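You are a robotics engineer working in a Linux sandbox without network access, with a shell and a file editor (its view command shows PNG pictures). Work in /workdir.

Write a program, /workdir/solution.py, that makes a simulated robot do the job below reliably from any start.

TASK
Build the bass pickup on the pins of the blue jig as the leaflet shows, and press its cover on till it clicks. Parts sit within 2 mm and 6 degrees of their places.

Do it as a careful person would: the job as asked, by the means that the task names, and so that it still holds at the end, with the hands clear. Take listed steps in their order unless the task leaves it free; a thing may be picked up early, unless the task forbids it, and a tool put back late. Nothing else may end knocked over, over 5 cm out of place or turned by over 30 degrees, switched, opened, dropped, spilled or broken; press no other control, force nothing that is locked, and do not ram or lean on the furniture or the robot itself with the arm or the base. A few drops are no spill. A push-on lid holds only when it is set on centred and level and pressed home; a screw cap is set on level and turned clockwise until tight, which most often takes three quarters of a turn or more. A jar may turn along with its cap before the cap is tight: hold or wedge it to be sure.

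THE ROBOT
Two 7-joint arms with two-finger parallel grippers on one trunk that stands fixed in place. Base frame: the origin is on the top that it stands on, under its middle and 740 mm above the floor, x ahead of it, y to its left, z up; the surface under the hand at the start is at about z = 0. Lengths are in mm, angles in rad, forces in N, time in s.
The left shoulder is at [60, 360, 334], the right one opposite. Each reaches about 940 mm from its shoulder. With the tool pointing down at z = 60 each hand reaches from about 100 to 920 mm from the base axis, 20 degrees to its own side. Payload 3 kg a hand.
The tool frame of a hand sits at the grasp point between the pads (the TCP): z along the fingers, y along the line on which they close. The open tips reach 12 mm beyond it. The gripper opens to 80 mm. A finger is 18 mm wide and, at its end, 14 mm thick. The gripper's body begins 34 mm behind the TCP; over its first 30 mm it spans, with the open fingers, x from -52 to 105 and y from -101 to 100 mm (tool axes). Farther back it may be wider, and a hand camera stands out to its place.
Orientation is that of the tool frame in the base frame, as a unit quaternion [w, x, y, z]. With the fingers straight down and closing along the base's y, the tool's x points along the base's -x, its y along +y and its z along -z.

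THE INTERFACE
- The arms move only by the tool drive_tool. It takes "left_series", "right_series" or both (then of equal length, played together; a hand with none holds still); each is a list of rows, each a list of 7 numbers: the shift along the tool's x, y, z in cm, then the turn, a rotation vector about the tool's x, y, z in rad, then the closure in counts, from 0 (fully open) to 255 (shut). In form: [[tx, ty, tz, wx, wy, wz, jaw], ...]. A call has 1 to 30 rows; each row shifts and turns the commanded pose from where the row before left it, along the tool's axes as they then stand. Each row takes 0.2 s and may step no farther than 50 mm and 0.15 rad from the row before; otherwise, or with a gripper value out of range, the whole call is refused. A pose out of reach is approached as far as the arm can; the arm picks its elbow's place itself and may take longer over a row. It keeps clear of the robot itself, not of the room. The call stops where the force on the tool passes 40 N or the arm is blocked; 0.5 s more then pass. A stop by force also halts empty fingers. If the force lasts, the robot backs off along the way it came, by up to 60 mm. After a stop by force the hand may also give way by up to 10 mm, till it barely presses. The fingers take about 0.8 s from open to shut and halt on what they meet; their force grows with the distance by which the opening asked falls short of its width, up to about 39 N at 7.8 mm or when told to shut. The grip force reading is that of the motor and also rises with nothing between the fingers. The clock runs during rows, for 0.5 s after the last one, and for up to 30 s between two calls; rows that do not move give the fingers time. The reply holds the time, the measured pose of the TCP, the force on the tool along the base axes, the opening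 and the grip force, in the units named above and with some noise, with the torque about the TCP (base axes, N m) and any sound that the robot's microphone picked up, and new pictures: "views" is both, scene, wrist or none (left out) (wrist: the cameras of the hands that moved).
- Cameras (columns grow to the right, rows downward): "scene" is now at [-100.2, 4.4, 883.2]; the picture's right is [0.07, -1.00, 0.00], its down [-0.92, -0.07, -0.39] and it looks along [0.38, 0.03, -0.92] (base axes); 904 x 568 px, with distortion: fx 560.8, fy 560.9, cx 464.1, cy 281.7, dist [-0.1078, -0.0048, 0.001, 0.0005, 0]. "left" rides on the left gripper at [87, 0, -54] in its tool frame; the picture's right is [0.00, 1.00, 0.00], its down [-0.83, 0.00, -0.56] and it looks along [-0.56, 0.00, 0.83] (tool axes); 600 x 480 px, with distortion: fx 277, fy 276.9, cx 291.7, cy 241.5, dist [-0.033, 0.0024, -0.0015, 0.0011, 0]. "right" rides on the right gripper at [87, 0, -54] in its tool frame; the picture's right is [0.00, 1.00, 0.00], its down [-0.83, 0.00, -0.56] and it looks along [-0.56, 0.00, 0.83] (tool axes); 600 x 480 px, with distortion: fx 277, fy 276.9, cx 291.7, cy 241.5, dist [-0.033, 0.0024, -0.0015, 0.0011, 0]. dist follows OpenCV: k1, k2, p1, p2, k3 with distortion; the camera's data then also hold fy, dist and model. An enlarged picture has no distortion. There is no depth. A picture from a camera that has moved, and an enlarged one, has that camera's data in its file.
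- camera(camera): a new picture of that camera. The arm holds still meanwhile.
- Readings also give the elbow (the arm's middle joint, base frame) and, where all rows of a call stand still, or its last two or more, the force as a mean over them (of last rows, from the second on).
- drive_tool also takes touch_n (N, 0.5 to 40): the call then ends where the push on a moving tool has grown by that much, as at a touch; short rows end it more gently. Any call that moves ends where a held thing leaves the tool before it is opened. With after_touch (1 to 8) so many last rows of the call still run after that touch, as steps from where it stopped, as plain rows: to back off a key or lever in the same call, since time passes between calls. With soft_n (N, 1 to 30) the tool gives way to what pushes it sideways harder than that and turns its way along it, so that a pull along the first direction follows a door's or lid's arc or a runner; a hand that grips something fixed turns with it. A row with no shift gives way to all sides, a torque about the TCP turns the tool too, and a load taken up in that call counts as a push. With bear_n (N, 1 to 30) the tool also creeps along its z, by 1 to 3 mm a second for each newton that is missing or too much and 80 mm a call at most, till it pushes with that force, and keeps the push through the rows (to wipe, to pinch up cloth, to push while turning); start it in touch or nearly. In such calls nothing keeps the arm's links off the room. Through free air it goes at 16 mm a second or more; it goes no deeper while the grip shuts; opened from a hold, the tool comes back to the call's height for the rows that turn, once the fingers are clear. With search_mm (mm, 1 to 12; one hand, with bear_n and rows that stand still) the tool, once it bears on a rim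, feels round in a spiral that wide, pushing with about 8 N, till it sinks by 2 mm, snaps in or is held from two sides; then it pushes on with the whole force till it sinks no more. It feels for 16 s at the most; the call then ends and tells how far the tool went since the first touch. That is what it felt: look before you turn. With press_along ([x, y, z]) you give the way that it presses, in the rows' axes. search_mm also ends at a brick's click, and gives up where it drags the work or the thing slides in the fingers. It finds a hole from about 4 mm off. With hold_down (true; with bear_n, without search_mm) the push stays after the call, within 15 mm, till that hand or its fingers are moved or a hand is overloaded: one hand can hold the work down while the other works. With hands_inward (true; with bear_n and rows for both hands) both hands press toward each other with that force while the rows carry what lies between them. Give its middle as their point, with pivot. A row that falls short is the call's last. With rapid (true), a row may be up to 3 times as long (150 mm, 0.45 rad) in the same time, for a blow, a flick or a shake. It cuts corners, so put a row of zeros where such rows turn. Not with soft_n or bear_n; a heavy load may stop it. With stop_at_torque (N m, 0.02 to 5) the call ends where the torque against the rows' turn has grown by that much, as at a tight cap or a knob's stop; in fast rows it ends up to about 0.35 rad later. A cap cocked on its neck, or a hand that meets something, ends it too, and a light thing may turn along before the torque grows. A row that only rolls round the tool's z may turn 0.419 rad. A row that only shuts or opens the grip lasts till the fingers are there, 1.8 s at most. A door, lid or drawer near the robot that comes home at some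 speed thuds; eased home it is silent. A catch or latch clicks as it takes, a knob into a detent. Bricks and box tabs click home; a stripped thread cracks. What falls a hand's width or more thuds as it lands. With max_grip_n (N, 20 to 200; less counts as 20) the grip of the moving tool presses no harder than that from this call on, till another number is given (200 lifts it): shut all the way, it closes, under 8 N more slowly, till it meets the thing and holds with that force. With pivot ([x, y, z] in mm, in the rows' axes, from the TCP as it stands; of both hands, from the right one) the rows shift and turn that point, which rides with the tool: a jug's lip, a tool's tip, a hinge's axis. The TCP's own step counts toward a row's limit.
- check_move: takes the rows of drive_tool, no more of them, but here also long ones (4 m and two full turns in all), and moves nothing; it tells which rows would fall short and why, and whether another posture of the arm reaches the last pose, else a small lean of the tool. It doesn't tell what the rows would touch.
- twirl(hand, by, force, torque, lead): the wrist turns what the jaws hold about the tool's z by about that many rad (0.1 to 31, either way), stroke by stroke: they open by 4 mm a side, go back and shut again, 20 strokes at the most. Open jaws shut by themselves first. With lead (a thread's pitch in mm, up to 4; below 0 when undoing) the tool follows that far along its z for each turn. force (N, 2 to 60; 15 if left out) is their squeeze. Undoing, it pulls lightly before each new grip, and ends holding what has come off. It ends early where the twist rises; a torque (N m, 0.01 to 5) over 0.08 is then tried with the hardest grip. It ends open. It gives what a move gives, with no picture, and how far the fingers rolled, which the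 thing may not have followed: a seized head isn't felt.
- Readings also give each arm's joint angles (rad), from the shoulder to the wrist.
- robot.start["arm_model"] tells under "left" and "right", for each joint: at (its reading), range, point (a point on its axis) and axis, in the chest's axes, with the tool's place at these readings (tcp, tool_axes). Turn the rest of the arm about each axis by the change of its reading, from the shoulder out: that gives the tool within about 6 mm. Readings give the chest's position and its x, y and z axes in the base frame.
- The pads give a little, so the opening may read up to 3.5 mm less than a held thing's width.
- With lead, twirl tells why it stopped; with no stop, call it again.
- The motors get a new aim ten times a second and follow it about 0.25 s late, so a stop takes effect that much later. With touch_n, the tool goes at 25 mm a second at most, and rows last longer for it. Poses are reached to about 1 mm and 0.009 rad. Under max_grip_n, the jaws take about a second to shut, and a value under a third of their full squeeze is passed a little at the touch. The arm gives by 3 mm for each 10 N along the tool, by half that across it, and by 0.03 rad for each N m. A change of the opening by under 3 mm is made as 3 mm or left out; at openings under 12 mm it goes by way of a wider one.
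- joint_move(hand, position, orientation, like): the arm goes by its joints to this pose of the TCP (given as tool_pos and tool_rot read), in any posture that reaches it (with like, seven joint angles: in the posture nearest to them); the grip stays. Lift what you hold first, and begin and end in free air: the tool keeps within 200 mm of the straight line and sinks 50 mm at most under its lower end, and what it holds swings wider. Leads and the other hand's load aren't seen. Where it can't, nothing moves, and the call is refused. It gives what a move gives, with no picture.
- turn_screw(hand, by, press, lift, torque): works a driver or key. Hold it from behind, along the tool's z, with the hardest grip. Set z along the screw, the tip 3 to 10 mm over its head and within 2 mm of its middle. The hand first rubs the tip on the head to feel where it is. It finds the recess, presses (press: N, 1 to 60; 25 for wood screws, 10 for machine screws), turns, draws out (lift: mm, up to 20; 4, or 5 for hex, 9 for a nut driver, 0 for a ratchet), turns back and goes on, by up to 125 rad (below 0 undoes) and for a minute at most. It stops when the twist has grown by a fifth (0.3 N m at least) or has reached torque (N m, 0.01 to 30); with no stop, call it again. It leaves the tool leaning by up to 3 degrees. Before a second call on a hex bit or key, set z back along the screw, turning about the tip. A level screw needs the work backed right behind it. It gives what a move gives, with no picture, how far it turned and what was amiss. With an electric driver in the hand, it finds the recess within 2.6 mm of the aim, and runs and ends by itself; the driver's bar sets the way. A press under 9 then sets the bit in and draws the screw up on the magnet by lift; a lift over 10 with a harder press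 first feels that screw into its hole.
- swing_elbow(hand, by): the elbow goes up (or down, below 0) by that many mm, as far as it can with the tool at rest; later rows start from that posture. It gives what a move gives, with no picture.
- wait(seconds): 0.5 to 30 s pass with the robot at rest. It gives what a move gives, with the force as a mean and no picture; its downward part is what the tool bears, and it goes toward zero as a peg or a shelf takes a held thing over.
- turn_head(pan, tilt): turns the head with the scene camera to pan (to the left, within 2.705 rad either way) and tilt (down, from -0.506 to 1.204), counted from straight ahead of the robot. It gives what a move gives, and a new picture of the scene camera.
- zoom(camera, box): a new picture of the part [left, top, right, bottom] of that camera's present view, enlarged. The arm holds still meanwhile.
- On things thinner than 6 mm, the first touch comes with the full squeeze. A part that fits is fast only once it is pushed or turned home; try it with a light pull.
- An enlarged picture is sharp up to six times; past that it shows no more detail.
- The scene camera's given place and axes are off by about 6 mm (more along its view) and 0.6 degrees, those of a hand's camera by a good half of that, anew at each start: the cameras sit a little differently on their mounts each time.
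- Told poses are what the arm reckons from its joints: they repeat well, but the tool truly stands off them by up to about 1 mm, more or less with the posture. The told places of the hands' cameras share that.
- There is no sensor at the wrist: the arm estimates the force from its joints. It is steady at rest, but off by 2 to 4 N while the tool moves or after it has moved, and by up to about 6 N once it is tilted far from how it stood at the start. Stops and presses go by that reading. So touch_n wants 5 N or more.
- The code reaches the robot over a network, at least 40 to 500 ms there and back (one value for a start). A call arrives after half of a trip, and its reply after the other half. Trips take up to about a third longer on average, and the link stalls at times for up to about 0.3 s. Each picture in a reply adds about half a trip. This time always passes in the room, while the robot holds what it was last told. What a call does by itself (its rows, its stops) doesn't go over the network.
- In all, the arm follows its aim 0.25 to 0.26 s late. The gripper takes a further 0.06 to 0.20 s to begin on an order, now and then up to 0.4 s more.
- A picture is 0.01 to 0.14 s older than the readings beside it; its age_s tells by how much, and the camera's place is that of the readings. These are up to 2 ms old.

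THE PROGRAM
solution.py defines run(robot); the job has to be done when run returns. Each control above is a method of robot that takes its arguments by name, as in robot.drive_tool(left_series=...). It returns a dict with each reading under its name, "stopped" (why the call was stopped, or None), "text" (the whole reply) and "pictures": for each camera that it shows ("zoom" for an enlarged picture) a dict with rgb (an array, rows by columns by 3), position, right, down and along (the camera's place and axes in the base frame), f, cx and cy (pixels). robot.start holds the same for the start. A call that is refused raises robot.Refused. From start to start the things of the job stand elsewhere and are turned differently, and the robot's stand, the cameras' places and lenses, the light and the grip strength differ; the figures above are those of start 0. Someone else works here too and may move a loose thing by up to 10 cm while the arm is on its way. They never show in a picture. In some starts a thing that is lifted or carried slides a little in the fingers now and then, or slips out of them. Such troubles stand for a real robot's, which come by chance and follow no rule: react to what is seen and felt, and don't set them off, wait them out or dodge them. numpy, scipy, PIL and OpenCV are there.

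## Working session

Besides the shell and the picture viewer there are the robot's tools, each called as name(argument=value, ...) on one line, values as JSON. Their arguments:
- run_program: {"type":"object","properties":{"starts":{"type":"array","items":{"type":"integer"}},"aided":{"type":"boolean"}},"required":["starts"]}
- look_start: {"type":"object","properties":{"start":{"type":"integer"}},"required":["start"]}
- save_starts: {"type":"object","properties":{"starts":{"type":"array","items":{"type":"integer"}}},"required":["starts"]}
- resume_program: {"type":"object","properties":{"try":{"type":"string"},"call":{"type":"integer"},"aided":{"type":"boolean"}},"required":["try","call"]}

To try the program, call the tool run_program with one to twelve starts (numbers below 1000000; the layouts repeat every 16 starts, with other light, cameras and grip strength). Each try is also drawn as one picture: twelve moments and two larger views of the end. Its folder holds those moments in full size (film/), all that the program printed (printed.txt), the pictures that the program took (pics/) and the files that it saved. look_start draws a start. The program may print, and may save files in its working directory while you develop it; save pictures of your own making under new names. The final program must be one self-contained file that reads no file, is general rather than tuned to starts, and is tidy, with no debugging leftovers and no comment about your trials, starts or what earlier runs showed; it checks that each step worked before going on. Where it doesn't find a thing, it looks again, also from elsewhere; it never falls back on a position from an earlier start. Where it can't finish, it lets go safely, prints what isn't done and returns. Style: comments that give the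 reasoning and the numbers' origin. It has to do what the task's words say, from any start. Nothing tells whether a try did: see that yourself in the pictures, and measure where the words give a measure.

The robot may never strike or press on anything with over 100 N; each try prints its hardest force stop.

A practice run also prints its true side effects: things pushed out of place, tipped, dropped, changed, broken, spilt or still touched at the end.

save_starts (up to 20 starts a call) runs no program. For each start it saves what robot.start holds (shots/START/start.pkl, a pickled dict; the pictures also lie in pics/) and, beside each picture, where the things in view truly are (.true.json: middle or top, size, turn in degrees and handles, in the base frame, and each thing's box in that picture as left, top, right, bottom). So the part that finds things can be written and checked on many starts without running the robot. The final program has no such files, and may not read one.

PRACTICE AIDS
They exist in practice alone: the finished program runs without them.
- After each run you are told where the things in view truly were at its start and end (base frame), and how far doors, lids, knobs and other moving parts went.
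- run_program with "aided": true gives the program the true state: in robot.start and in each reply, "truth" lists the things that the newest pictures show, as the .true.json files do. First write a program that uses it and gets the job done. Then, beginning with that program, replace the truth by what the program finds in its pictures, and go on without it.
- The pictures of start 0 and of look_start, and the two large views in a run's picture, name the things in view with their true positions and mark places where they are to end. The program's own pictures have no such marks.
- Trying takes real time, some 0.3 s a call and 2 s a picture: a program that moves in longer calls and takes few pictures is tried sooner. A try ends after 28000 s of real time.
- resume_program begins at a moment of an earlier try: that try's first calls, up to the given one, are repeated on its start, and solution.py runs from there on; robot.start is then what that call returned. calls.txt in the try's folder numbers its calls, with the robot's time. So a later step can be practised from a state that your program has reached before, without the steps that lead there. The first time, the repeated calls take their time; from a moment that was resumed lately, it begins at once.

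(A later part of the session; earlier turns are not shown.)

run_program(starts=[232,244,245,246,247,248,249,250,251,252,253])

```text
start 232: the program ran to its end; ended at 804 s after 446 calls; force stops 0; side effects: none; picture: runs/063_start232/film.png
truly, at the start (base frame, mm): brass baseplate middle [218.0, 100.0, 7.0], turned -136.0 degrees; ceramic bar magnet middle [98.0, -159.0, 4.0], turned 92.0 degrees; maple spacer middle [458.0, -158.0, 4.0], turned -73.0 degrees; wound coil middle [329.0, 85.0, 7.0], turned -81.0 degrees; maple spacer middle [459.0, -272.0, 4.0], turned -75.0 degrees; wound coil middle [398.0, 33.0, 7.0], turned -98.0 degrees; steel pole piece middle [275.0, -118.0, 12.0], turned -78.0 degrees; steel pole piece middle [123.0, -105.0, 5.0], turned 115.0 degrees; steel pole piece middle [343.0, -232.0, 12.0], turned 35.0 degrees; steel pole piece middle [222.0, -121.0, 12.0], turned 49.0 degrees; steel pole piece middle [408.0, -173.0, 12.0], turned 4.0 degrees; steel pole piece middle [339.0, -346.0, 12.0], turned -91.0 degrees; steel pole piece middle [294.0, -157.0, 12.0], turned 107.0 degrees; steel pole piece middle [185.0, -152.0, 12.0], turned -165.0 degrees; cream pickup cover middle [474.0, 37.0, 12.0], turned -96.0 degrees; ukulele neck leaflet middle [627.0, 348.0, 133.0], turned -90.0 degrees
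truly, at the end (base frame, mm): brass baseplate middle [340.0, -107.0, 27.0], turned 90.0 degrees; maple spacer middle [361.0, -107.0, 26.0], turned -90.0 degrees; wound coil middle [328.0, -107.0, 37.0], turned -89.0 degrees; wound coil middle [352.0, -108.0, 37.0], turned -89.0 degrees; steel pole piece middle [352.0, -117.0, 37.0], turned -167.0 degrees; steel pole piece middle [328.0, -98.0, 37.0], turned 47.0 degrees; steel pole piece middle [352.0, -79.0, 37.0], turned 102.0 degrees; steel pole piece middle [328.0, -136.0, 37.0], turned 135.0 degrees; steel pole piece middle [352.0, -98.0, 37.0], turned -64.0 degrees; steel pole piece middle [328.0, -79.0, 37.0], turned -21.0 degrees; steel pole piece middle [353.0, -136.0, 37.0], turned 17.0 degrees; steel pole piece middle [328.0, -117.0, 37.0], turned 131.0 degrees; cream pickup cover middle [340.0, -107.0, 34.0], turned -90.0 degrees; ukulele neck leaflet middle [627.0, 348.0, 133.0], turned -90.0 degrees
the baseplate is fitted
the spacer is fitted
the spacer is fitted
the magnet is fitted
the coil is fitted
the coil is fitted
the pole is fitted
the pole is fitted
the pole is fitted
the pole is fitted
the pole is fitted
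the pole is fitted
the pole is fitted
the pole is fitted
the cover is fitted
the pickup is built and its cover has clicked

start 244: the program ran to its end; ended at 653 s after 465 calls; force stops 0; side effects: none; picture: runs/063_start244/film.png
truly, at the start (base frame, mm): brass baseplate middle [268.0, 78.0, 7.0], turned 151.0 degrees; ceramic bar magnet middle [490.0, -251.0, 4.0], turned -88.0 degrees; maple spacer middle [372.0, -252.0, 4.0], turned -61.0 degrees; wound coil middle [461.0, 147.0, 7.0], turned -80.0 degrees; maple spacer middle [430.0, -277.0, 4.0], turned -109.0 degrees; wound coil middle [425.0, -76.0, 7.0], turned 4.0 degrees; steel pole piece middle [127.0, -199.0, 12.0], turned 144.0 degrees; steel pole piece middle [312.0, -275.0, 12.0], turned 159.0 degrees; steel pole piece middle [403.0, -162.0, 12.0], turned -95.0 degrees; steel pole piece middle [64.0, -166.0, 12.0], turned -71.0 degrees; steel pole piece middle [319.0, -305.0, 12.0], turned 46.0 degrees; steel pole piece middle [189.0, -113.0, 12.0], turned 110.0 degrees; steel pole piece middle [409.0, -15.0, 12.0], turned 102.0 degrees; steel pole piece middle [429.0, -197.0, 12.0], turned -124.0 degrees; cream pickup cover middle [257.0, -136.0, 12.0], turned -108.0 degrees; ukulele neck leaflet middle [627.0, 348.0, 133.0], turned -90.0 degrees
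truly, at the end (base frame, mm): brass baseplate middle [340.0, -108.0, 27.0], turned -90.0 degrees; wound coil middle [327.0, -108.0, 37.0], turned -89.0 degrees; wound coil middle [352.0, -108.0, 37.0], turned -90.0 degrees; steel pole piece middle [328.0, -99.0, 37.0], turned -175.0 degrees; steel pole piece middle [328.0, -137.0, 37.0], turned -109.0 degrees; steel pole piece middle [353.0, -137.0, 37.0], turned -163.0 degrees; steel pole piece middle [328.0, -80.0, 37.0], turned -44.0 degrees; steel pole piece middle [328.0, -117.0, 37.0], turned 2.0 degrees; steel pole piece middle [352.0, -79.0, 37.0], turned -165.0 degrees; steel pole piece middle [353.0, -118.0, 37.0], turned 13.0 degrees; steel pole piece middle [352.0, -99.0, 37.0], turned 168.0 degrees; cream pickup cover middle [340.0, -108.0, 34.0], turned -90.0 degrees; ukulele neck leaflet middle [627.0, 348.0, 133.0], turned -90.0 degrees; bass pickup leaflet middle [633.0, -153.0, 133.0], turned -89.0 degrees
the baseplate is fitted
the spacer is fitted
the spacer is fitted
the magnet is fitted
the coil is fitted
the coil is fitted
the pole is fitted
the pole is fitted
the pole is fitted
the pole is fitted
the pole is fitted
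the pole is fitted
the pole is fitted
the pole is fitted
the cover is fitted
the pickup is built and its cover has clicked

start 245: the program ran to its end; ended at 601 s after 418 calls; force stops 0; side effects: none; picture: runs/063_start245/film.png
truly, at the start (base frame, mm): brass baseplate middle [287.0, 203.0, 7.0], turned -80.0 degrees; ceramic bar magnet middle [385.0, -306.0, 4.0], turned -134.0 degrees; maple spacer middle [415.0, -144.0, 4.0], turned -88.0 degrees; wound coil middle [395.0, 207.0, 7.0], turned 134.0 degrees; maple spacer middle [457.0, -216.0, 4.0], turned -70.0 degrees; wound coil middle [143.0, -42.0, 7.0], turned 177.0 degrees; steel pole piece middle [258.0, -79.0, 12.0], turned -39.0 degrees; steel pole piece middle [205.0, -325.0, 12.0], turned 107.0 degrees; steel pole piece middle [260.0, -23.0, 12.0], turned -117.0 degrees; steel pole piece middle [155.0, -127.0, 12.0], turned -67.0 degrees; steel pole piece middle [217.0, -7.0, 12.0], turned -31.0 degrees; steel pole piece middle [474.0, -57.0, 12.0], turned 134.0 degrees; steel pole piece middle [359.0, -167.0, 12.0], turned 2.0 degrees; steel pole piece middle [479.0, -85.0, 12.0], turned -35.0 degrees; cream pickup cover middle [442.0, 62.0, 12.0], turned 154.0 degrees; ukulele neck leaflet middle [627.0, 448.0, 133.0], turned -90.0 degrees
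truly, at the end (base frame, mm): brass baseplate middle [340.0, -7.0, 27.0], turned -90.0 degrees; wound coil middle [327.0, -7.0, 37.0], turned 90.0 degrees; wound coil middle [352.0, -7.0, 37.0], turned -90.0 degrees; steel pole piece middle [352.0, -16.0, 37.0], turned -107.0 degrees; steel pole piece middle [327.0, 22.0, 37.0], turned 17.0 degrees; steel pole piece middle [352.0, -35.0, 37.0], turned 175.0 degrees; steel pole piece middle [327.0, 2.0, 37.0], turned -69.0 degrees; steel pole piece middle [352.0, 21.0, 37.0], turned 59.0 degrees; steel pole piece middle [351.0, 2.0, 37.0], turned 48.0 degrees; steel pole piece middle [327.0, -35.0, 37.0], turned 71.0 degrees; steel pole piece middle [327.0, -16.0, 37.0], turned -102.0 degrees; cream pickup cover middle [340.0, -7.0, 34.0], turned -90.0 degrees; ukulele neck leaflet middle [627.0, 448.0, 133.0], turned -90.0 degrees
the baseplate is fitted
the spacer is fitted
the spacer is fitted
the magnet is fitted
the coil is fitted
the coil is fitted
the pole is fitted
the pole is fitted
the pole is fitted
the pole is fitted
the pole is fitted
the pole is fitted
the pole is fitted
the pole is fitted
the cover is fitted
the pickup is built and its cover has clicked

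start 246: the program ran to its end; ended at 904 s after 526 calls; force stops 0; side effects: none; picture: runs/063_start246/film.png
truly, at the start (base frame, mm): brass baseplate middle [384.0, -269.0, 7.0], turned 97.0 degrees; ceramic bar magnet middle [159.0, -475.0, 4.0], turned 180.0 degrees; maple spacer middle [338.0, -562.0, 4.0], turned -81.0 degrees; wound coil middle [245.0, -198.0, 7.0], turned 74.0 degrees; maple spacer middle [405.0, -602.0, 4.0], turned -120.0 degrees; wound coil middle [460.0, -435.0, 7.0], turned -6.0 degrees; steel pole piece middle [216.0, -733.0, 12.0], turned 131.0 degrees; steel pole piece middle [462.0, -392.0, 12.0], turned -20.0 degrees; steel pole piece middle [216.0, -697.0, 12.0], turned 124.0 degrees; steel pole piece middle [149.0, -413.0, 12.0], turned -144.0 degrees; steel pole piece middle [538.0, -664.0, 12.0], turned 141.0 degrees; steel pole piece middle [282.0, -398.0, 12.0], turned -158.0 degrees; steel pole piece middle [238.0, -434.0, 12.0], turned -170.0 degrees; cream pickup cover middle [476.0, -203.0, 12.0], turned -91.0 degrees; ukulele neck leaflet middle [627.0, 48.0, 133.0], turned -90.0 degrees; pole block middle [252.0, -593.0, 7.0], turned -90.0 degrees
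truly, at the end (base frame, mm): brass baseplate middle [340.0, -408.0, 27.0], turned 90.0 degrees; maple spacer middle [360.0, -407.0, 26.0], turned -90.0 degrees; wound coil middle [327.0, -407.0, 37.0], turned 91.0 degrees; maple spacer middle [319.0, -408.0, 26.0], turned 90.0 degrees; wound coil middle [351.0, -408.0, 37.0], turned -89.0 degrees; steel pole piece middle [352.0, -436.0, 37.0], turned -136.0 degrees; steel pole piece middle [351.0, -398.0, 37.0], turned 137.0 degrees; steel pole piece middle [351.0, -379.0, 37.0], turned -102.0 degrees; steel pole piece middle [317.0, -64.0, 12.0], turned 50.0 degrees; steel pole piece middle [351.0, -417.0, 37.0], turned 139.0 degrees; cream pickup cover middle [476.0, -203.0, 12.0], turned -91.0 degrees; bass pickup leaflet middle [625.0, -403.0, 133.0], turned -88.0 degrees; polish spray middle [575.0, 428.0, 51.0], turned -90.0 degrees; wax tin middle [490.0, 343.0, 20.0], turned -90.0 degrees; lemon oil middle [575.0, 337.0, 38.0], turned -90.0 degrees; wooden care box middle [569.0, 382.0, 15.0], turned -90.0 degrees
the baseplate is fitted
the spacer is fitted
the spacer is fitted
the magnet is fitted
the coil is fitted
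the coil is fitted
the pole is fitted
the pole is fitted
the pole is fitted
fitting the pole: the fingers met something on their way down
fitting the pole: no clear way for the arm
fitting the pole: no grip fits the pole
fitting the pole: no grip fits the pole
fitting the pole: no grip fits the pole
fitting the pole: no grip fits the pole
fitting the pole: no grip fits the pole
fitting the pole: no grip fits the pole
fitting the pole: no grip fits the pole
fitting the pole: no grip fits the pole
fitting the pole: no grip fits the pole
fitting the pole: no grip fits the pole
fitting the pole: no grip fits the pole
fitting the pole: no grip fits the pole
fitting the pole: no grip fits the pole
fitting the pole: no grip fits the pole
fitting the pole: no grip fits the pole
fitting the pole: no grip fits the pole
fitting the pole: no grip fits the pole
not done: fitting the pole, and the steps after it

start 247: the program ran to its end; ended at 699 s after 496 calls; force stops 2, the hardest at 40 N; side effects: none; picture: runs/063_start247/film.png
truly, at the start (base frame, mm): brass baseplate middle [226.0, 120.0, 7.0], turned -137.0 degrees; ceramic bar magnet middle [481.0, -236.0, 4.0], turned 98.0 degrees; maple spacer middle [382.0, -170.0, 4.0], turned -61.0 degrees; wound coil middle [175.0, -67.0, 7.0], turned -133.0 degrees; maple spacer middle [488.0, -123.0, 4.0], turned -100.0 degrees; wound coil middle [430.0, 19.0, 7.0], turned 92.0 degrees; steel pole piece middle [138.0, -141.0, 12.0], turned -144.0 degrees; steel pole piece middle [332.0, -158.0, 12.0], turned -34.0 degrees; steel pole piece middle [254.0, -78.0, 12.0], turned 150.0 degrees; steel pole piece middle [403.0, -71.0, 12.0], turned 140.0 degrees; steel pole piece middle [176.0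, -143.0, 12.0], turned 9.0 degrees; steel pole piece middle [265.0, -20.0, 12.0], turned 163.0 degrees; steel pole piece middle [229.0, -314.0, 12.0], turned -13.0 degrees; cream pickup cover middle [371.0, 223.0, 12.0], turned 51.0 degrees; bass pickup leaflet middle [631.0, -12.0, 133.0], turned -90.0 degrees; ukulele neck leaflet middle [627.0, 448.0, 133.0], turned -90.0 degrees
truly, at the end (base frame, mm): brass baseplate middle [341.0, -7.0, 27.0], turned -90.0 degrees; ceramic bar magnet middle [341.0, -7.0, 26.0], turned -90.0 degrees; wound coil middle [328.0, -7.0, 37.0], turned -89.0 degrees; maple spacer middle [320.0, -7.0, 26.0], turned -90.0 degrees; wound coil middle [353.0, -8.0, 37.0], turned 91.0 degrees; steel pole piece middle [353.0, 21.0, 37.0], turned -139.0 degrees; steel pole piece middle [328.0, 3.0, 37.0], turned -138.0 degrees; steel pole piece middle [328.0, -35.0, 37.0], turned -12.0 degrees; steel pole piece middle [353.0, 1.0, 37.0], turned 77.0 degrees; steel pole piece middle [353.0, -37.0, 37.0], turned -153.0 degrees; steel pole piece middle [329.0, -16.0, 37.0], turned -36.0 degrees; steel pole piece middle [354.0, -17.0, 37.0], turned 96.0 degrees; steel pole piece middle [328.0, 22.0, 37.0], turned 77.0 degrees; cream pickup cover middle [341.0, -7.0, 34.0], turned 90.0 degrees; ukulele neck leaflet middle [627.0, 448.0, 133.0], turned -90.0 degrees
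the baseplate is fitted
the spacer is fitted
the spacer is fitted
fitting the magnet: the fingers met something on their way down
fitting the magnet: the magnet slipped out of the fingers
fitting the magnet: the magnet slipped out of the fingers
fitting the magnet: the arm was stopped on its way: stopped (right hand): the force on the tool passed its limit at 40 N (the readings are from after the stop); the commanded pose is now the measured one
the magnet is fitted
the coil is fitted
the coil is fitted
the pole is fitted
the pole is fitted
the pole is fitted
the pole is fitted
the pole is fitted
the pole is fitted
the pole is fitted
the pole is fitted
the cover is fitted
the pickup is built and its cover has clicked

start 248: the program ran to its end; ended at 610 s after 439 calls; force stops 0; side effects: none; picture: runs/063_start248/film.png
truly, at the start (base frame, mm): brass baseplate middle [218.0, 100.0, 7.0], turned -136.0 degrees; ceramic bar magnet middle [98.0, -159.0, 4.0], turned 92.0 degrees; maple spacer middle [458.0, -158.0, 4.0], turned -73.0 degrees; wound coil middle [329.0, 85.0, 7.0], turned -81.0 degrees; maple spacer middle [459.0, -272.0, 4.0], turned -75.0 degrees; wound coil middle [398.0, 33.0, 7.0], turned -98.0 degrees; steel pole piece middle [275.0, -118.0, 12.0], turned -78.0 degrees; steel pole piece middle [123.0, -105.0, 5.0], turned 115.0 degrees; steel pole piece middle [343.0, -232.0, 12.0], turned 35.0 degrees; steel pole piece middle [222.0, -121.0, 12.0], turned 49.0 degrees; steel pole piece middle [408.0, -173.0, 12.0], turned 4.0 degrees; steel pole piece middle [339.0, -346.0, 12.0], turned -91.0 degrees; steel pole piece middle [294.0, -157.0, 12.0], turned 107.0 degrees; steel pole piece middle [185.0,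 -152.0, 12.0], turned -165.0 degrees; cream pickup cover middle [474.0, 37.0, 12.0], turned -96.0 degrees; bass pickup leaflet middle [627.0, -107.0, 133.0], turned -90.0 degrees
truly, at the end (base frame, mm): brass baseplate middle [340.0, -108.0, 27.0], turned 90.0 degrees; maple spacer middle [360.0, -108.0, 26.0], turned -90.0 degrees; wound coil middle [327.0, -108.0, 37.0], turned -90.0 degrees; wound coil middle [351.0, -108.0, 37.0], turned -90.0 degrees; steel pole piece middle [351.0, -118.0, 37.0], turned -140.0 degrees; steel pole piece middle [327.0, -99.0, 37.0], turned 45.0 degrees; steel pole piece middle [351.0, -80.0, 37.0], turned -33.0 degrees; steel pole piece middle [327.0, -136.0, 37.0], turned 139.0 degrees; steel pole piece middle [351.0, -99.0, 37.0], turned -64.0 degrees; steel pole piece middle [327.0, -79.0, 37.0], turned -136.0 degrees; steel pole piece middle [351.0, -136.0, 37.0], turned 16.0 degrees; steel pole piece middle [327.0, -118.0, 37.0], turned 130.0 degrees; cream pickup cover middle [340.0, -108.0, 34.0], turned -90.0 degrees; ukulele neck leaflet middle [627.0, 348.0, 133.0], turned -90.0 degrees
the baseplate is fitted
the spacer is fitted
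the spacer is fitted
the magnet is fitted
the coil is fitted
the coil is fitted
the pole is fitted
the pole is fitted
the pole is fitted
the pole is fitted
the pole is fitted
the pole is fitted
the pole is fitted
the pole is fitted
the cover is fitted
the pickup is built and its cover has clicked

start 249: the program ran to its end; ended at 808 s after 496 calls; force stops 0; side effects: none; picture: runs/063_start249/film.png
truly, at the start (base frame, mm): brass baseplate middle [208.0, 207.0, 7.0], turned -9.0 degrees; ceramic bar magnet middle [307.0, -307.0, 4.0], turned -164.0 degrees; maple spacer middle [494.0, -172.0, 4.0], turned -73.0 degrees; wound coil middle [461.0, 79.0, 7.0], turned -15.0 degrees; maple spacer middle [419.0, -166.0, 4.0], turned -75.0 degrees; wound coil middle [230.0, -50.0, 7.0], turned -172.0 degrees; steel pole piece middle [218.0, -3.0, 12.0], turned 173.0 degrees; steel pole piece middle [202.0, -320.0, 12.0], turned 141.0 degrees; steel pole piece middle [392.0, -42.0, 12.0], turned 71.0 degrees; steel pole piece middle [412.0, 27.0, 12.0], turned -105.0 degrees; steel pole piece middle [357.0, -126.0, 12.0], turned -20.0 degrees; steel pole piece middle [389.0, 22.0, 12.0], turned 128.0 degrees; steel pole piece middle [44.0, -142.0, 12.0], turned -11.0 degrees; steel pole piece middle [365.0, -262.0, 12.0], turned -23.0 degrees; cream pickup cover middle [384.0, 216.0, 12.0], turned 139.0 degrees; bass pickup leaflet middle [633.0, -50.0, 133.0], turned -92.0 degrees
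truly, at the end (base frame, mm): brass baseplate middle [340.0, -7.0, 27.0], turned -90.0 degrees; wound coil middle [328.0, -7.0, 37.0], turned 90.0 degrees; wound coil middle [352.0, -8.0, 37.0], turned -91.0 degrees; steel pole piece middle [352.0, 20.0, 37.0], turned 105.0 degrees; steel pole piece middle [328.0, 2.0, 37.0], turned -78.0 degrees; steel pole piece middle [328.0, 22.0, 37.0], turned -102.0 degrees; steel pole piece middle [352.0, -17.0, 37.0], turned 165.0 degrees; steel pole piece middle [352.0, 2.0, 37.0], turned 2.0 degrees; steel pole piece middle [352.0, -36.0, 37.0], turned 40.0 degrees; steel pole piece middle [328.0, -16.0, 37.0], turned -152.0 degrees; steel pole piece middle [328.0, -35.0, 37.0], turned 19.0 degrees; cream pickup cover middle [340.0, -7.0, 34.0], turned -90.0 degrees; ukulele neck leaflet middle [627.0, 448.0, 133.0], turned -90.0 degrees
the baseplate is fitted
the spacer is fitted
the spacer is fitted
the magnet is fitted
the coil is fitted
the coil is fitted
the pole is fitted
the pole is fitted
the pole is fitted
the pole is fitted
fitting the pole: the pole is not where it was seen
the pole is fitted
the pole is fitted
the pole is fitted
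the pole is fitted
the cover is fitted
the pickup is built and its cover has clicked

start 250: the program ran to its end; ended at 782 s after 524 calls; force stops 0; side effects: none; picture: runs/063_start250/film.png
truly, at the start (base frame, mm): brass baseplate middle [209.0, 121.0, 7.0], turned 69.0 degrees; ceramic bar magnet middle [245.0, -390.0, 4.0], turned -74.0 degrees; maple spacer middle [481.0, -177.0, 4.0], turned -71.0 degrees; wound coil middle [342.0, 181.0, 7.0], turned -83.0 degrees; maple spacer middle [409.0, -223.0, 4.0], turned -83.0 degrees; wound coil middle [443.0, 115.0, 7.0], turned 5.0 degrees; steel pole piece middle [273.0, 6.0, 12.0], turned 135.0 degrees; steel pole piece middle [187.0, -40.0, 12.0], turned -98.0 degrees; steel pole piece middle [470.0, -348.0, 12.0], turned -169.0 degrees; steel pole piece middle [311.0, -264.0, 12.0], turned -111.0 degrees; steel pole piece middle [262.0, -89.0, 12.0], turned 7.0 degrees; steel pole piece middle [115.0, -50.0, 12.0], turned -118.0 degrees; steel pole piece middle [149.0, -258.0, 12.0], turned 121.0 degrees; steel pole piece middle [310.0, -208.0, 12.0], turned 178.0 degrees; cream pickup cover middle [435.0, -74.0, 12.0], turned -6.0 degrees; bass pickup leaflet middle [633.0, -6.0, 133.0], turned -92.0 degrees
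truly, at the end (base frame, mm): brass baseplate middle [340.0, -7.0, 27.0], turned 90.0 degrees; maple spacer middle [318.0, -7.0, 26.0], turned -90.0 degrees; wound coil middle [327.0, -8.0, 37.0], turned -90.0 degrees; maple spacer middle [360.0, -6.0, 26.0], turned -90.0 degrees; wound coil middle [351.0, -7.0, 37.0], turned 90.0 degrees; steel pole piece middle [352.0, -36.0, 37.0], turned -158.0 degrees; steel pole piece middle [351.0, 2.0, 37.0], turned -121.0 degrees; steel pole piece middle [328.0, 21.0, 37.0], turned -102.0 degrees; steel pole piece middle [328.0, -17.0, 37.0], turned -72.0 degrees; steel pole piece middle [351.0, -17.0, 37.0], turned 29.0 degrees; steel pole piece middle [327.0, -36.0, 37.0], turned -46.0 degrees; steel pole piece middle [327.0, 2.0, 37.0], turned -163.0 degrees; steel pole piece middle [351.0, 21.0, 37.0], turned -110.0 degrees; cream pickup cover middle [340.0, -7.0, 34.0], turned 90.0 degrees; ukulele neck leaflet middle [627.0, 448.0, 133.0], turned -90.0 degrees
fitting the baseplate: the baseplate is not where it was seen
the baseplate is fitted
the spacer is fitted
the spacer is fitted
the magnet is fitted
the coil is fitted
the coil is fitted
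the pole is fitted
the pole is fitted
the pole is fitted
the pole is fitted
the pole is fitted
the pole is fitted
the pole is fitted
the pole is fitted
the cover is fitted
the pickup is built and its cover has clicked

start 251: the program ran to its end; ended at 602 s after 427 calls; force stops 0; side effects: none; picture: runs/063_start251/film.png
truly, at the start (base frame, mm): brass baseplate middle [178.0, 94.0, 7.0], turned -20.0 degrees; ceramic bar magnet middle [71.0, -124.0, 4.0], turned -174.0 degrees; maple spacer middle [351.0, -139.0, 4.0], turned -90.0 degrees; wound coil middle [287.0, 255.0, 7.0], turned -110.0 degrees; maple spacer middle [325.0, -130.0, 4.0], turned -90.0 degrees; wound coil middle [358.0, 238.0, 7.0], turned -88.0 degrees; steel pole piece middle [264.0, -207.0, 12.0], turned 80.0 degrees; steel pole piece middle [227.0, -51.0, 12.0], turned -91.0 degrees; steel pole piece middle [298.0, -154.0, 12.0], turned 160.0 degrees; steel pole piece middle [324.0, -34.0, 12.0], turned 116.0 degrees; steel pole piece middle [374.0, 125.0, 12.0], turned 48.0 degrees; steel pole piece middle [391.0, -202.0, 12.0], turned -19.0 degrees; steel pole piece middle [170.0, -12.0, 12.0], turned -86.0 degrees; steel pole piece middle [192.0, 20.0, 12.0], turned 162.0 degrees; cream pickup cover middle [403.0, -12.0, 12.0], turned 94.0 degrees; bass pickup leaflet middle [575.0, 56.0, 133.0], turned -89.0 degrees
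truly, at the end (base frame, mm): brass baseplate middle [289.0, 43.0, 27.0], turned -90.0 degrees; wound coil middle [277.0, 43.0, 37.0], turned 90.0 degrees; wound coil middle [301.0, 42.0, 37.0], turned -91.0 degrees; steel pole piece middle [277.0, 52.0, 37.0], turned 144.0 degrees; steel pole piece middle [302.0, 70.0, 37.0], turned 69.0 degrees; steel pole piece middle [277.0, 33.0, 37.0], turned -133.0 degrees; steel pole piece middle [301.0, 13.0, 37.0], turned 113.0 degrees; steel pole piece middle [301.0, 32.0, 37.0], turned 115.0 degrees; steel pole piece middle [277.0, 71.0, 37.0], turned 47.0 degrees; steel pole piece middle [277.0, 14.0, 37.0], turned 26.0 degrees; steel pole piece middle [302.0, 51.0, 37.0], turned -109.0 degrees; cream pickup cover middle [289.0, 43.0, 34.0], turned 90.0 degrees; ukulele neck leaflet middle [577.0, 498.0, 133.0], turned -90.0 degrees
the baseplate is fitted
the spacer is fitted
the spacer is fitted
the magnet is fitted
the coil is fitted
the coil is fitted
the pole is fitted
the pole is fitted
the pole is fitted
the pole is fitted
the pole is fitted
the pole is fitted
the pole is fitted
the pole is fitted
the cover is fitted
the pickup is built and its cover has clicked

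start 252: the program ran to its end; ended at 1030 s after 632 calls; force stops 0; side effects: none; picture: runs/063_start252/film.png
truly, at the start (base frame, mm): brass baseplate middle [221.0, -189.0, 7.0], turned 3.0 degrees; ceramic bar magnet middle [402.0, -206.0, 4.0], turned 84.0 degrees; maple spacer middle [347.0, -447.0, 4.0], turned -72.0 degrees; wound coil middle [318.0, -79.0, 7.0], turned -75.0 degrees; maple spacer middle [416.0, -462.0, 4.0], turned -101.0 degrees; wound coil middle [255.0, -278.0, 7.0], turned 43.0 degrees; steel pole piece middle [455.0, -326.0, 12.0], turned 6.0 degrees; steel pole piece middle [386.0, -394.0, 12.0], turned 114.0 degrees; steel pole piece middle [426.0, -169.0, 5.0], turned -96.0 degrees; steel pole piece middle [334.0, -515.0, 12.0], turned -111.0 degrees; cream pickup cover middle [423.0, -69.0, 12.0], turned 132.0 degrees; bass pickup leaflet middle [633.0, -360.0, 133.0], turned -89.0 degrees; ukulele neck leaflet middle [627.0, 148.0, 133.0], turned -90.0 degrees; pole block middle [252.0, -492.0, 7.0], turned -90.0 degrees
truly, at the end (base frame, mm): brass baseplate middle [341.0, -308.0, 27.0], turned 90.0 degrees; wound coil middle [329.0, -309.0, 37.0], turned -90.0 degrees; wound coil middle [353.0, -309.0, 37.0], turned 91.0 degrees; steel pole piece middle [328.0, -318.0, 37.0], turned 148.0 degrees; steel pole piece middle [352.0, -337.0, 37.0], turned -16.0 degrees; steel pole piece middle [329.0, -299.0, 37.0], turned -125.0 degrees; steel pole piece middle [328.0, -337.0, 37.0], turned -147.0 degrees; steel pole piece middle [328.0, -280.0, 37.0], turned -140.0 degrees; steel pole piece middle [352.0, -299.0, 37.0], turned -3.0 degrees; steel pole piece middle [352.0, -280.0,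 37.0], turned -161.0 degrees; steel pole piece middle [352.0, -318.0, 37.0], turned -168.0 degrees; cream pickup cover middle [341.0, -308.0, 34.0], turned -90.0 degrees; bass pickup leaflet middle [633.0, -360.0, 133.0], turned -89.0 degrees; wax tin middle [490.0, 443.0, 20.0], turned -90.0 degrees; lemon oil middle [575.0, 438.0, 38.0], turned -90.0 degrees; ukulele neck leaflet middle [627.0, 148.0, 133.0], turned -90.0 degrees
the baseplate is fitted
the spacer is fitted
the spacer is fitted
the magnet is fitted
the coil is fitted
the coil is fitted
the pole is fitted
the pole is fitted
the pole is fitted
the pole is fitted
the pole is fitted
the pole is fitted
the pole is fitted
the pole is fitted
the cover is fitted
the pickup is built and its cover has clicked

start 253: the program ran to its end; ended at 845 s after 510 calls; force stops 0; side effects: none; picture: runs/063_start253/film.png
truly, at the start (base frame, mm): brass baseplate middle [342.0, 125.0, 7.0], turned 0.0 degrees; ceramic bar magnet middle [55.0, -94.0, 4.0], turned -76.0 degrees; maple spacer middle [359.0, -296.0, 4.0], turned -79.0 degrees; wound coil middle [416.0, -12.0, 7.0], turned -112.0 degrees; maple spacer middle [320.0, -304.0, 4.0], turned -98.0 degrees; wound coil middle [415.0, -149.0, 7.0], turned -44.0 degrees; steel pole piece middle [133.0, -99.0, 12.0], turned -128.0 degrees; steel pole piece middle [40.0, -114.0, 5.0], turned 105.0 degrees; steel pole piece middle [206.0, -139.0, 12.0], turned 5.0 degrees; steel pole piece middle [194.0, -66.0, 12.0], turned -159.0 degrees; steel pole piece middle [239.0, -173.0, 12.0], turned 0.0 degrees; steel pole piece middle [294.0, -339.0, 5.0], turned 86.0 degrees; steel pole piece middle [348.0, -129.0, 12.0], turned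 -96.0 degrees; steel pole piece middle [254.0, -275.0, 12.0], turned -113.0 degrees; cream pickup cover middle [176.0, 82.0, 12.0], turned -165.0 degrees; ukulele neck leaflet middle [577.0, 348.0, 133.0], turned -90.0 degrees
truly, at the end (base frame, mm): brass baseplate middle [290.0, -108.0, 27.0], turned 90.0 degrees; wound coil middle [279.0, -108.0, 37.0], turned -90.0 degrees; wound coil middle [303.0, -108.0, 37.0], turned -90.0 degrees; steel pole piece middle [278.0, -136.0, 37.0], turned -15.0 degrees; steel pole piece middle [278.0, -80.0, 37.0], turned -93.0 degrees; steel pole piece middle [303.0, -99.0, 37.0], turned 100.0 degrees; steel pole piece middle [303.0, -80.0, 37.0], turned 178.0 degrees; steel pole piece middle [303.0, -118.0, 37.0], turned -90.0 degrees; steel pole piece middle [278.0, -99.0, 37.0], turned -32.0 degrees; steel pole piece middle [303.0, -137.0, 37.0], turned 169.0 degrees; steel pole piece middle [279.0, -117.0, 37.0], turned 179.0 degrees; cream pickup cover middle [290.0, -108.0, 34.0], turned -91.0 degrees; ukulele neck leaflet middle [577.0, 348.0, 133.0], turned -90.0 degrees; bass pickup leaflet middle [584.0, -110.0, 133.0], turned -92.0 degrees
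the baseplate is fitted
the spacer is fitted
the spacer is fitted
the magnet is fitted
the coil is fitted
the coil is fitted
the pole is fitted
the pole is fitted
the pole is fitted
the pole is fitted
the pole is fitted
the pole is fitted
the pole is fitted
the pole is fitted
the cover is fitted
the pickup is built and its cover has clicked
```

```bash
cd /workdir && ls runs/063_start246 runs/063_start246/film && ls runs/063_start246/pics | wc -l && cat runs/063_start246/printed.txt | head -40 && tail -150 runs/063_start246/calls.txt | cut -c1-220
```

```text
runs/063_start246:
calls.txt
film
film.png
pics
printed.txt
solution.py

runs/063_start246/film:
00_0s.png
01_36s.png
02_75s.png
03_115s.png
04_163s.png
05_227s.png
06_283s.png
07_393s.png
08_546s.png
09_675s.png
10_798s.png
11_904s.png
346
the baseplate is fitted
the spacer is fitted
the spacer is fitted
the magnet is fitted
the coil is fitted
the coil is fitted
the pole is fitted
the pole is fitted
the pole is fitted
fitting the pole: the fingers met something on their way down
fitting the pole: no clear way for the arm
fitting the pole: no grip fits the pole
fitting the pole: no grip fits the pole
fitting the pole: no grip fits the pole
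fitting the pole: no grip fits the pole
fitting the pole: no grip fits the pole
fitting the pole: no grip fits the pole
fitting the pole: no grip fits the pole
fitting the pole: no grip fits the pole
fitting the pole: no grip fits the pole
fitting the pole: no grip fits the pole
fitting the pole: no grip fits the pole
fitting the pole: no grip fits the pole
fitting the pole: no grip fits the pole
fitting the pole: no grip fits the pole
fitting the pole: no grip fits the pole
fitting the pole: no grip fits the pole
fitting the pole: no grip fits the pole
not done: fitting the pole, and the steps after it
375 686.6 s wait
376 686.9 s zoom
377 691.6 s check_move
378 691.9 s check_move
379 692.2 s check_move
380 694.2 s drive_tool
381 695.5 s wait
382 697.3 s drive_tool
383 697.6 s check_move
384 699.2 s drive_tool
385 701.5 s drive_tool
386 703.8 s joint_move
387 705.1 s wait
388 705.4 s zoom
389 705.9 s zoom
390 706.4 s zoom
391 706.9 s zoom
392 707.4 s zoom
393 715.6 s drive_tool
394 718.1 s joint_move
395 720.2 s joint_move
396 721.5 s wait
397 721.8 s zoom
398 725.8 s drive_tool
399 726.1 s check_move
400 728.7 s drive_tool
401 730.1 s drive_tool
402 731.9 s drive_tool
403 735.2 s joint_move
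404 737.5 s joint_move
405 739.4 s joint_move
406 740.7 s wait
407 744.1 s drive_tool
408 745.5 s drive_tool
409 747.3 s drive_tool
410 750.5 s joint_move
411 752.3 s joint_move
412 753.6 s wait
413 755.4 s drive_tool
414 757.5 s joint_move
415 759.4 s joint_move
416 760.7 s wait
417 761.0 s zoom
418 761.5 s zoom
419 764.2 s joint_move
420 765.5 s wait
421 767.3 s drive_tool
422 767.6 s check_move
423 770.2 s drive_tool
424 771.6 s drive_tool
425 773.4 s drive_tool
426 775.6 s joint_move
427 777.8 s joint_move
428 779.1 s wait
429 779.4 s zoom
430 779.9 s zoom
431 782.5 s drive_tool
432 786.3 s drive_tool
433 787.7 s drive_tool
434 789.5 s drive_tool
435 798.5 s joint_move
436 800.3 s joint_move
437 802.9 s joint_move
438 804.8 s joint_move
439 806.1 s wait
440 806.4 s zoom
441 806.9 s zoom
442 807.4 s zoom
443 807.9 s zoom
444 808.4 s zoom
445 812.3 s zoom
446 812.8 s zoom
447 813.3 s zoom
448 813.8 s zoom
449 814.2 s zoom
450 817.1 s zoom
451 817.6 s zoom
452 818.1 s zoom
453 818.6 s zoom
454 819.0 s zoom
455 822.4 s zoom
456 822.9 s zoom
457 823.4 s zoom
458 823.9 s zoom
459 824.4 s zoom
460 828.7 s zoom
461 829.2 s zoom
462 829.7 s zoom
463 830.2 s zoom
464 830.7 s zoom
465 834.7 s zoom
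466 835.2 s zoom
467 835.7 s zoom
468 836.2 s zoom
469 836.7 s zoom
470 841.1 s zoom
471 841.6 s zoom
472 842.1 s zoom
473 842.6 s zoom
474 843.1 s zoom
475 847.0 s zoom
476 847.5 s zoom
477 848.0 s zoom
478 848.5 s zoom
479 849.0 s zoom
480 853.3 s zoom
481 853.8 s zoom
482 854.3 s zoom
483 854.8 s zoom
484 855.3 s zoom
485 859.6 s zoom
486 860.1 s zoom
487 860.6 s zoom
488 861.1 s zoom
489 861.6 s zoom
490 865.6 s zoom
491 866.1 s zoom
492 866.6 s zoom
493 867.1 s zoom
494 867.6 s zoom
495 871.5 s zoom
496 872.0 s zoom
497 872.5 s zoom
498 873.0 s zoom
499 873.5 s zoom
500 877.6 s zoom
501 878.1 s zoom
502 878.6 s zoom
503 879.2 s zoom
504 879.7 s zoom
505 883.9 s zoom
506 884.4 s zoom
507 884.9 s zoom
508 885.4 s zoom
509 885.8 s zoom
510 889.3 s zoom
511 889.8 s zoom
512 890.3 s zoom
513 890.8 s zoom
514 891.3 s zoom
515 895.9 s zoom
516 896.4 s zoom
517 896.9 s zoom
518 897.4 s zoom
519 897.9 s zoom
520 902.0 s zoom
521 902.5 s zoom
522 903.1 s zoom
523 903.6 s zoom
524 904.0 s zoom
```

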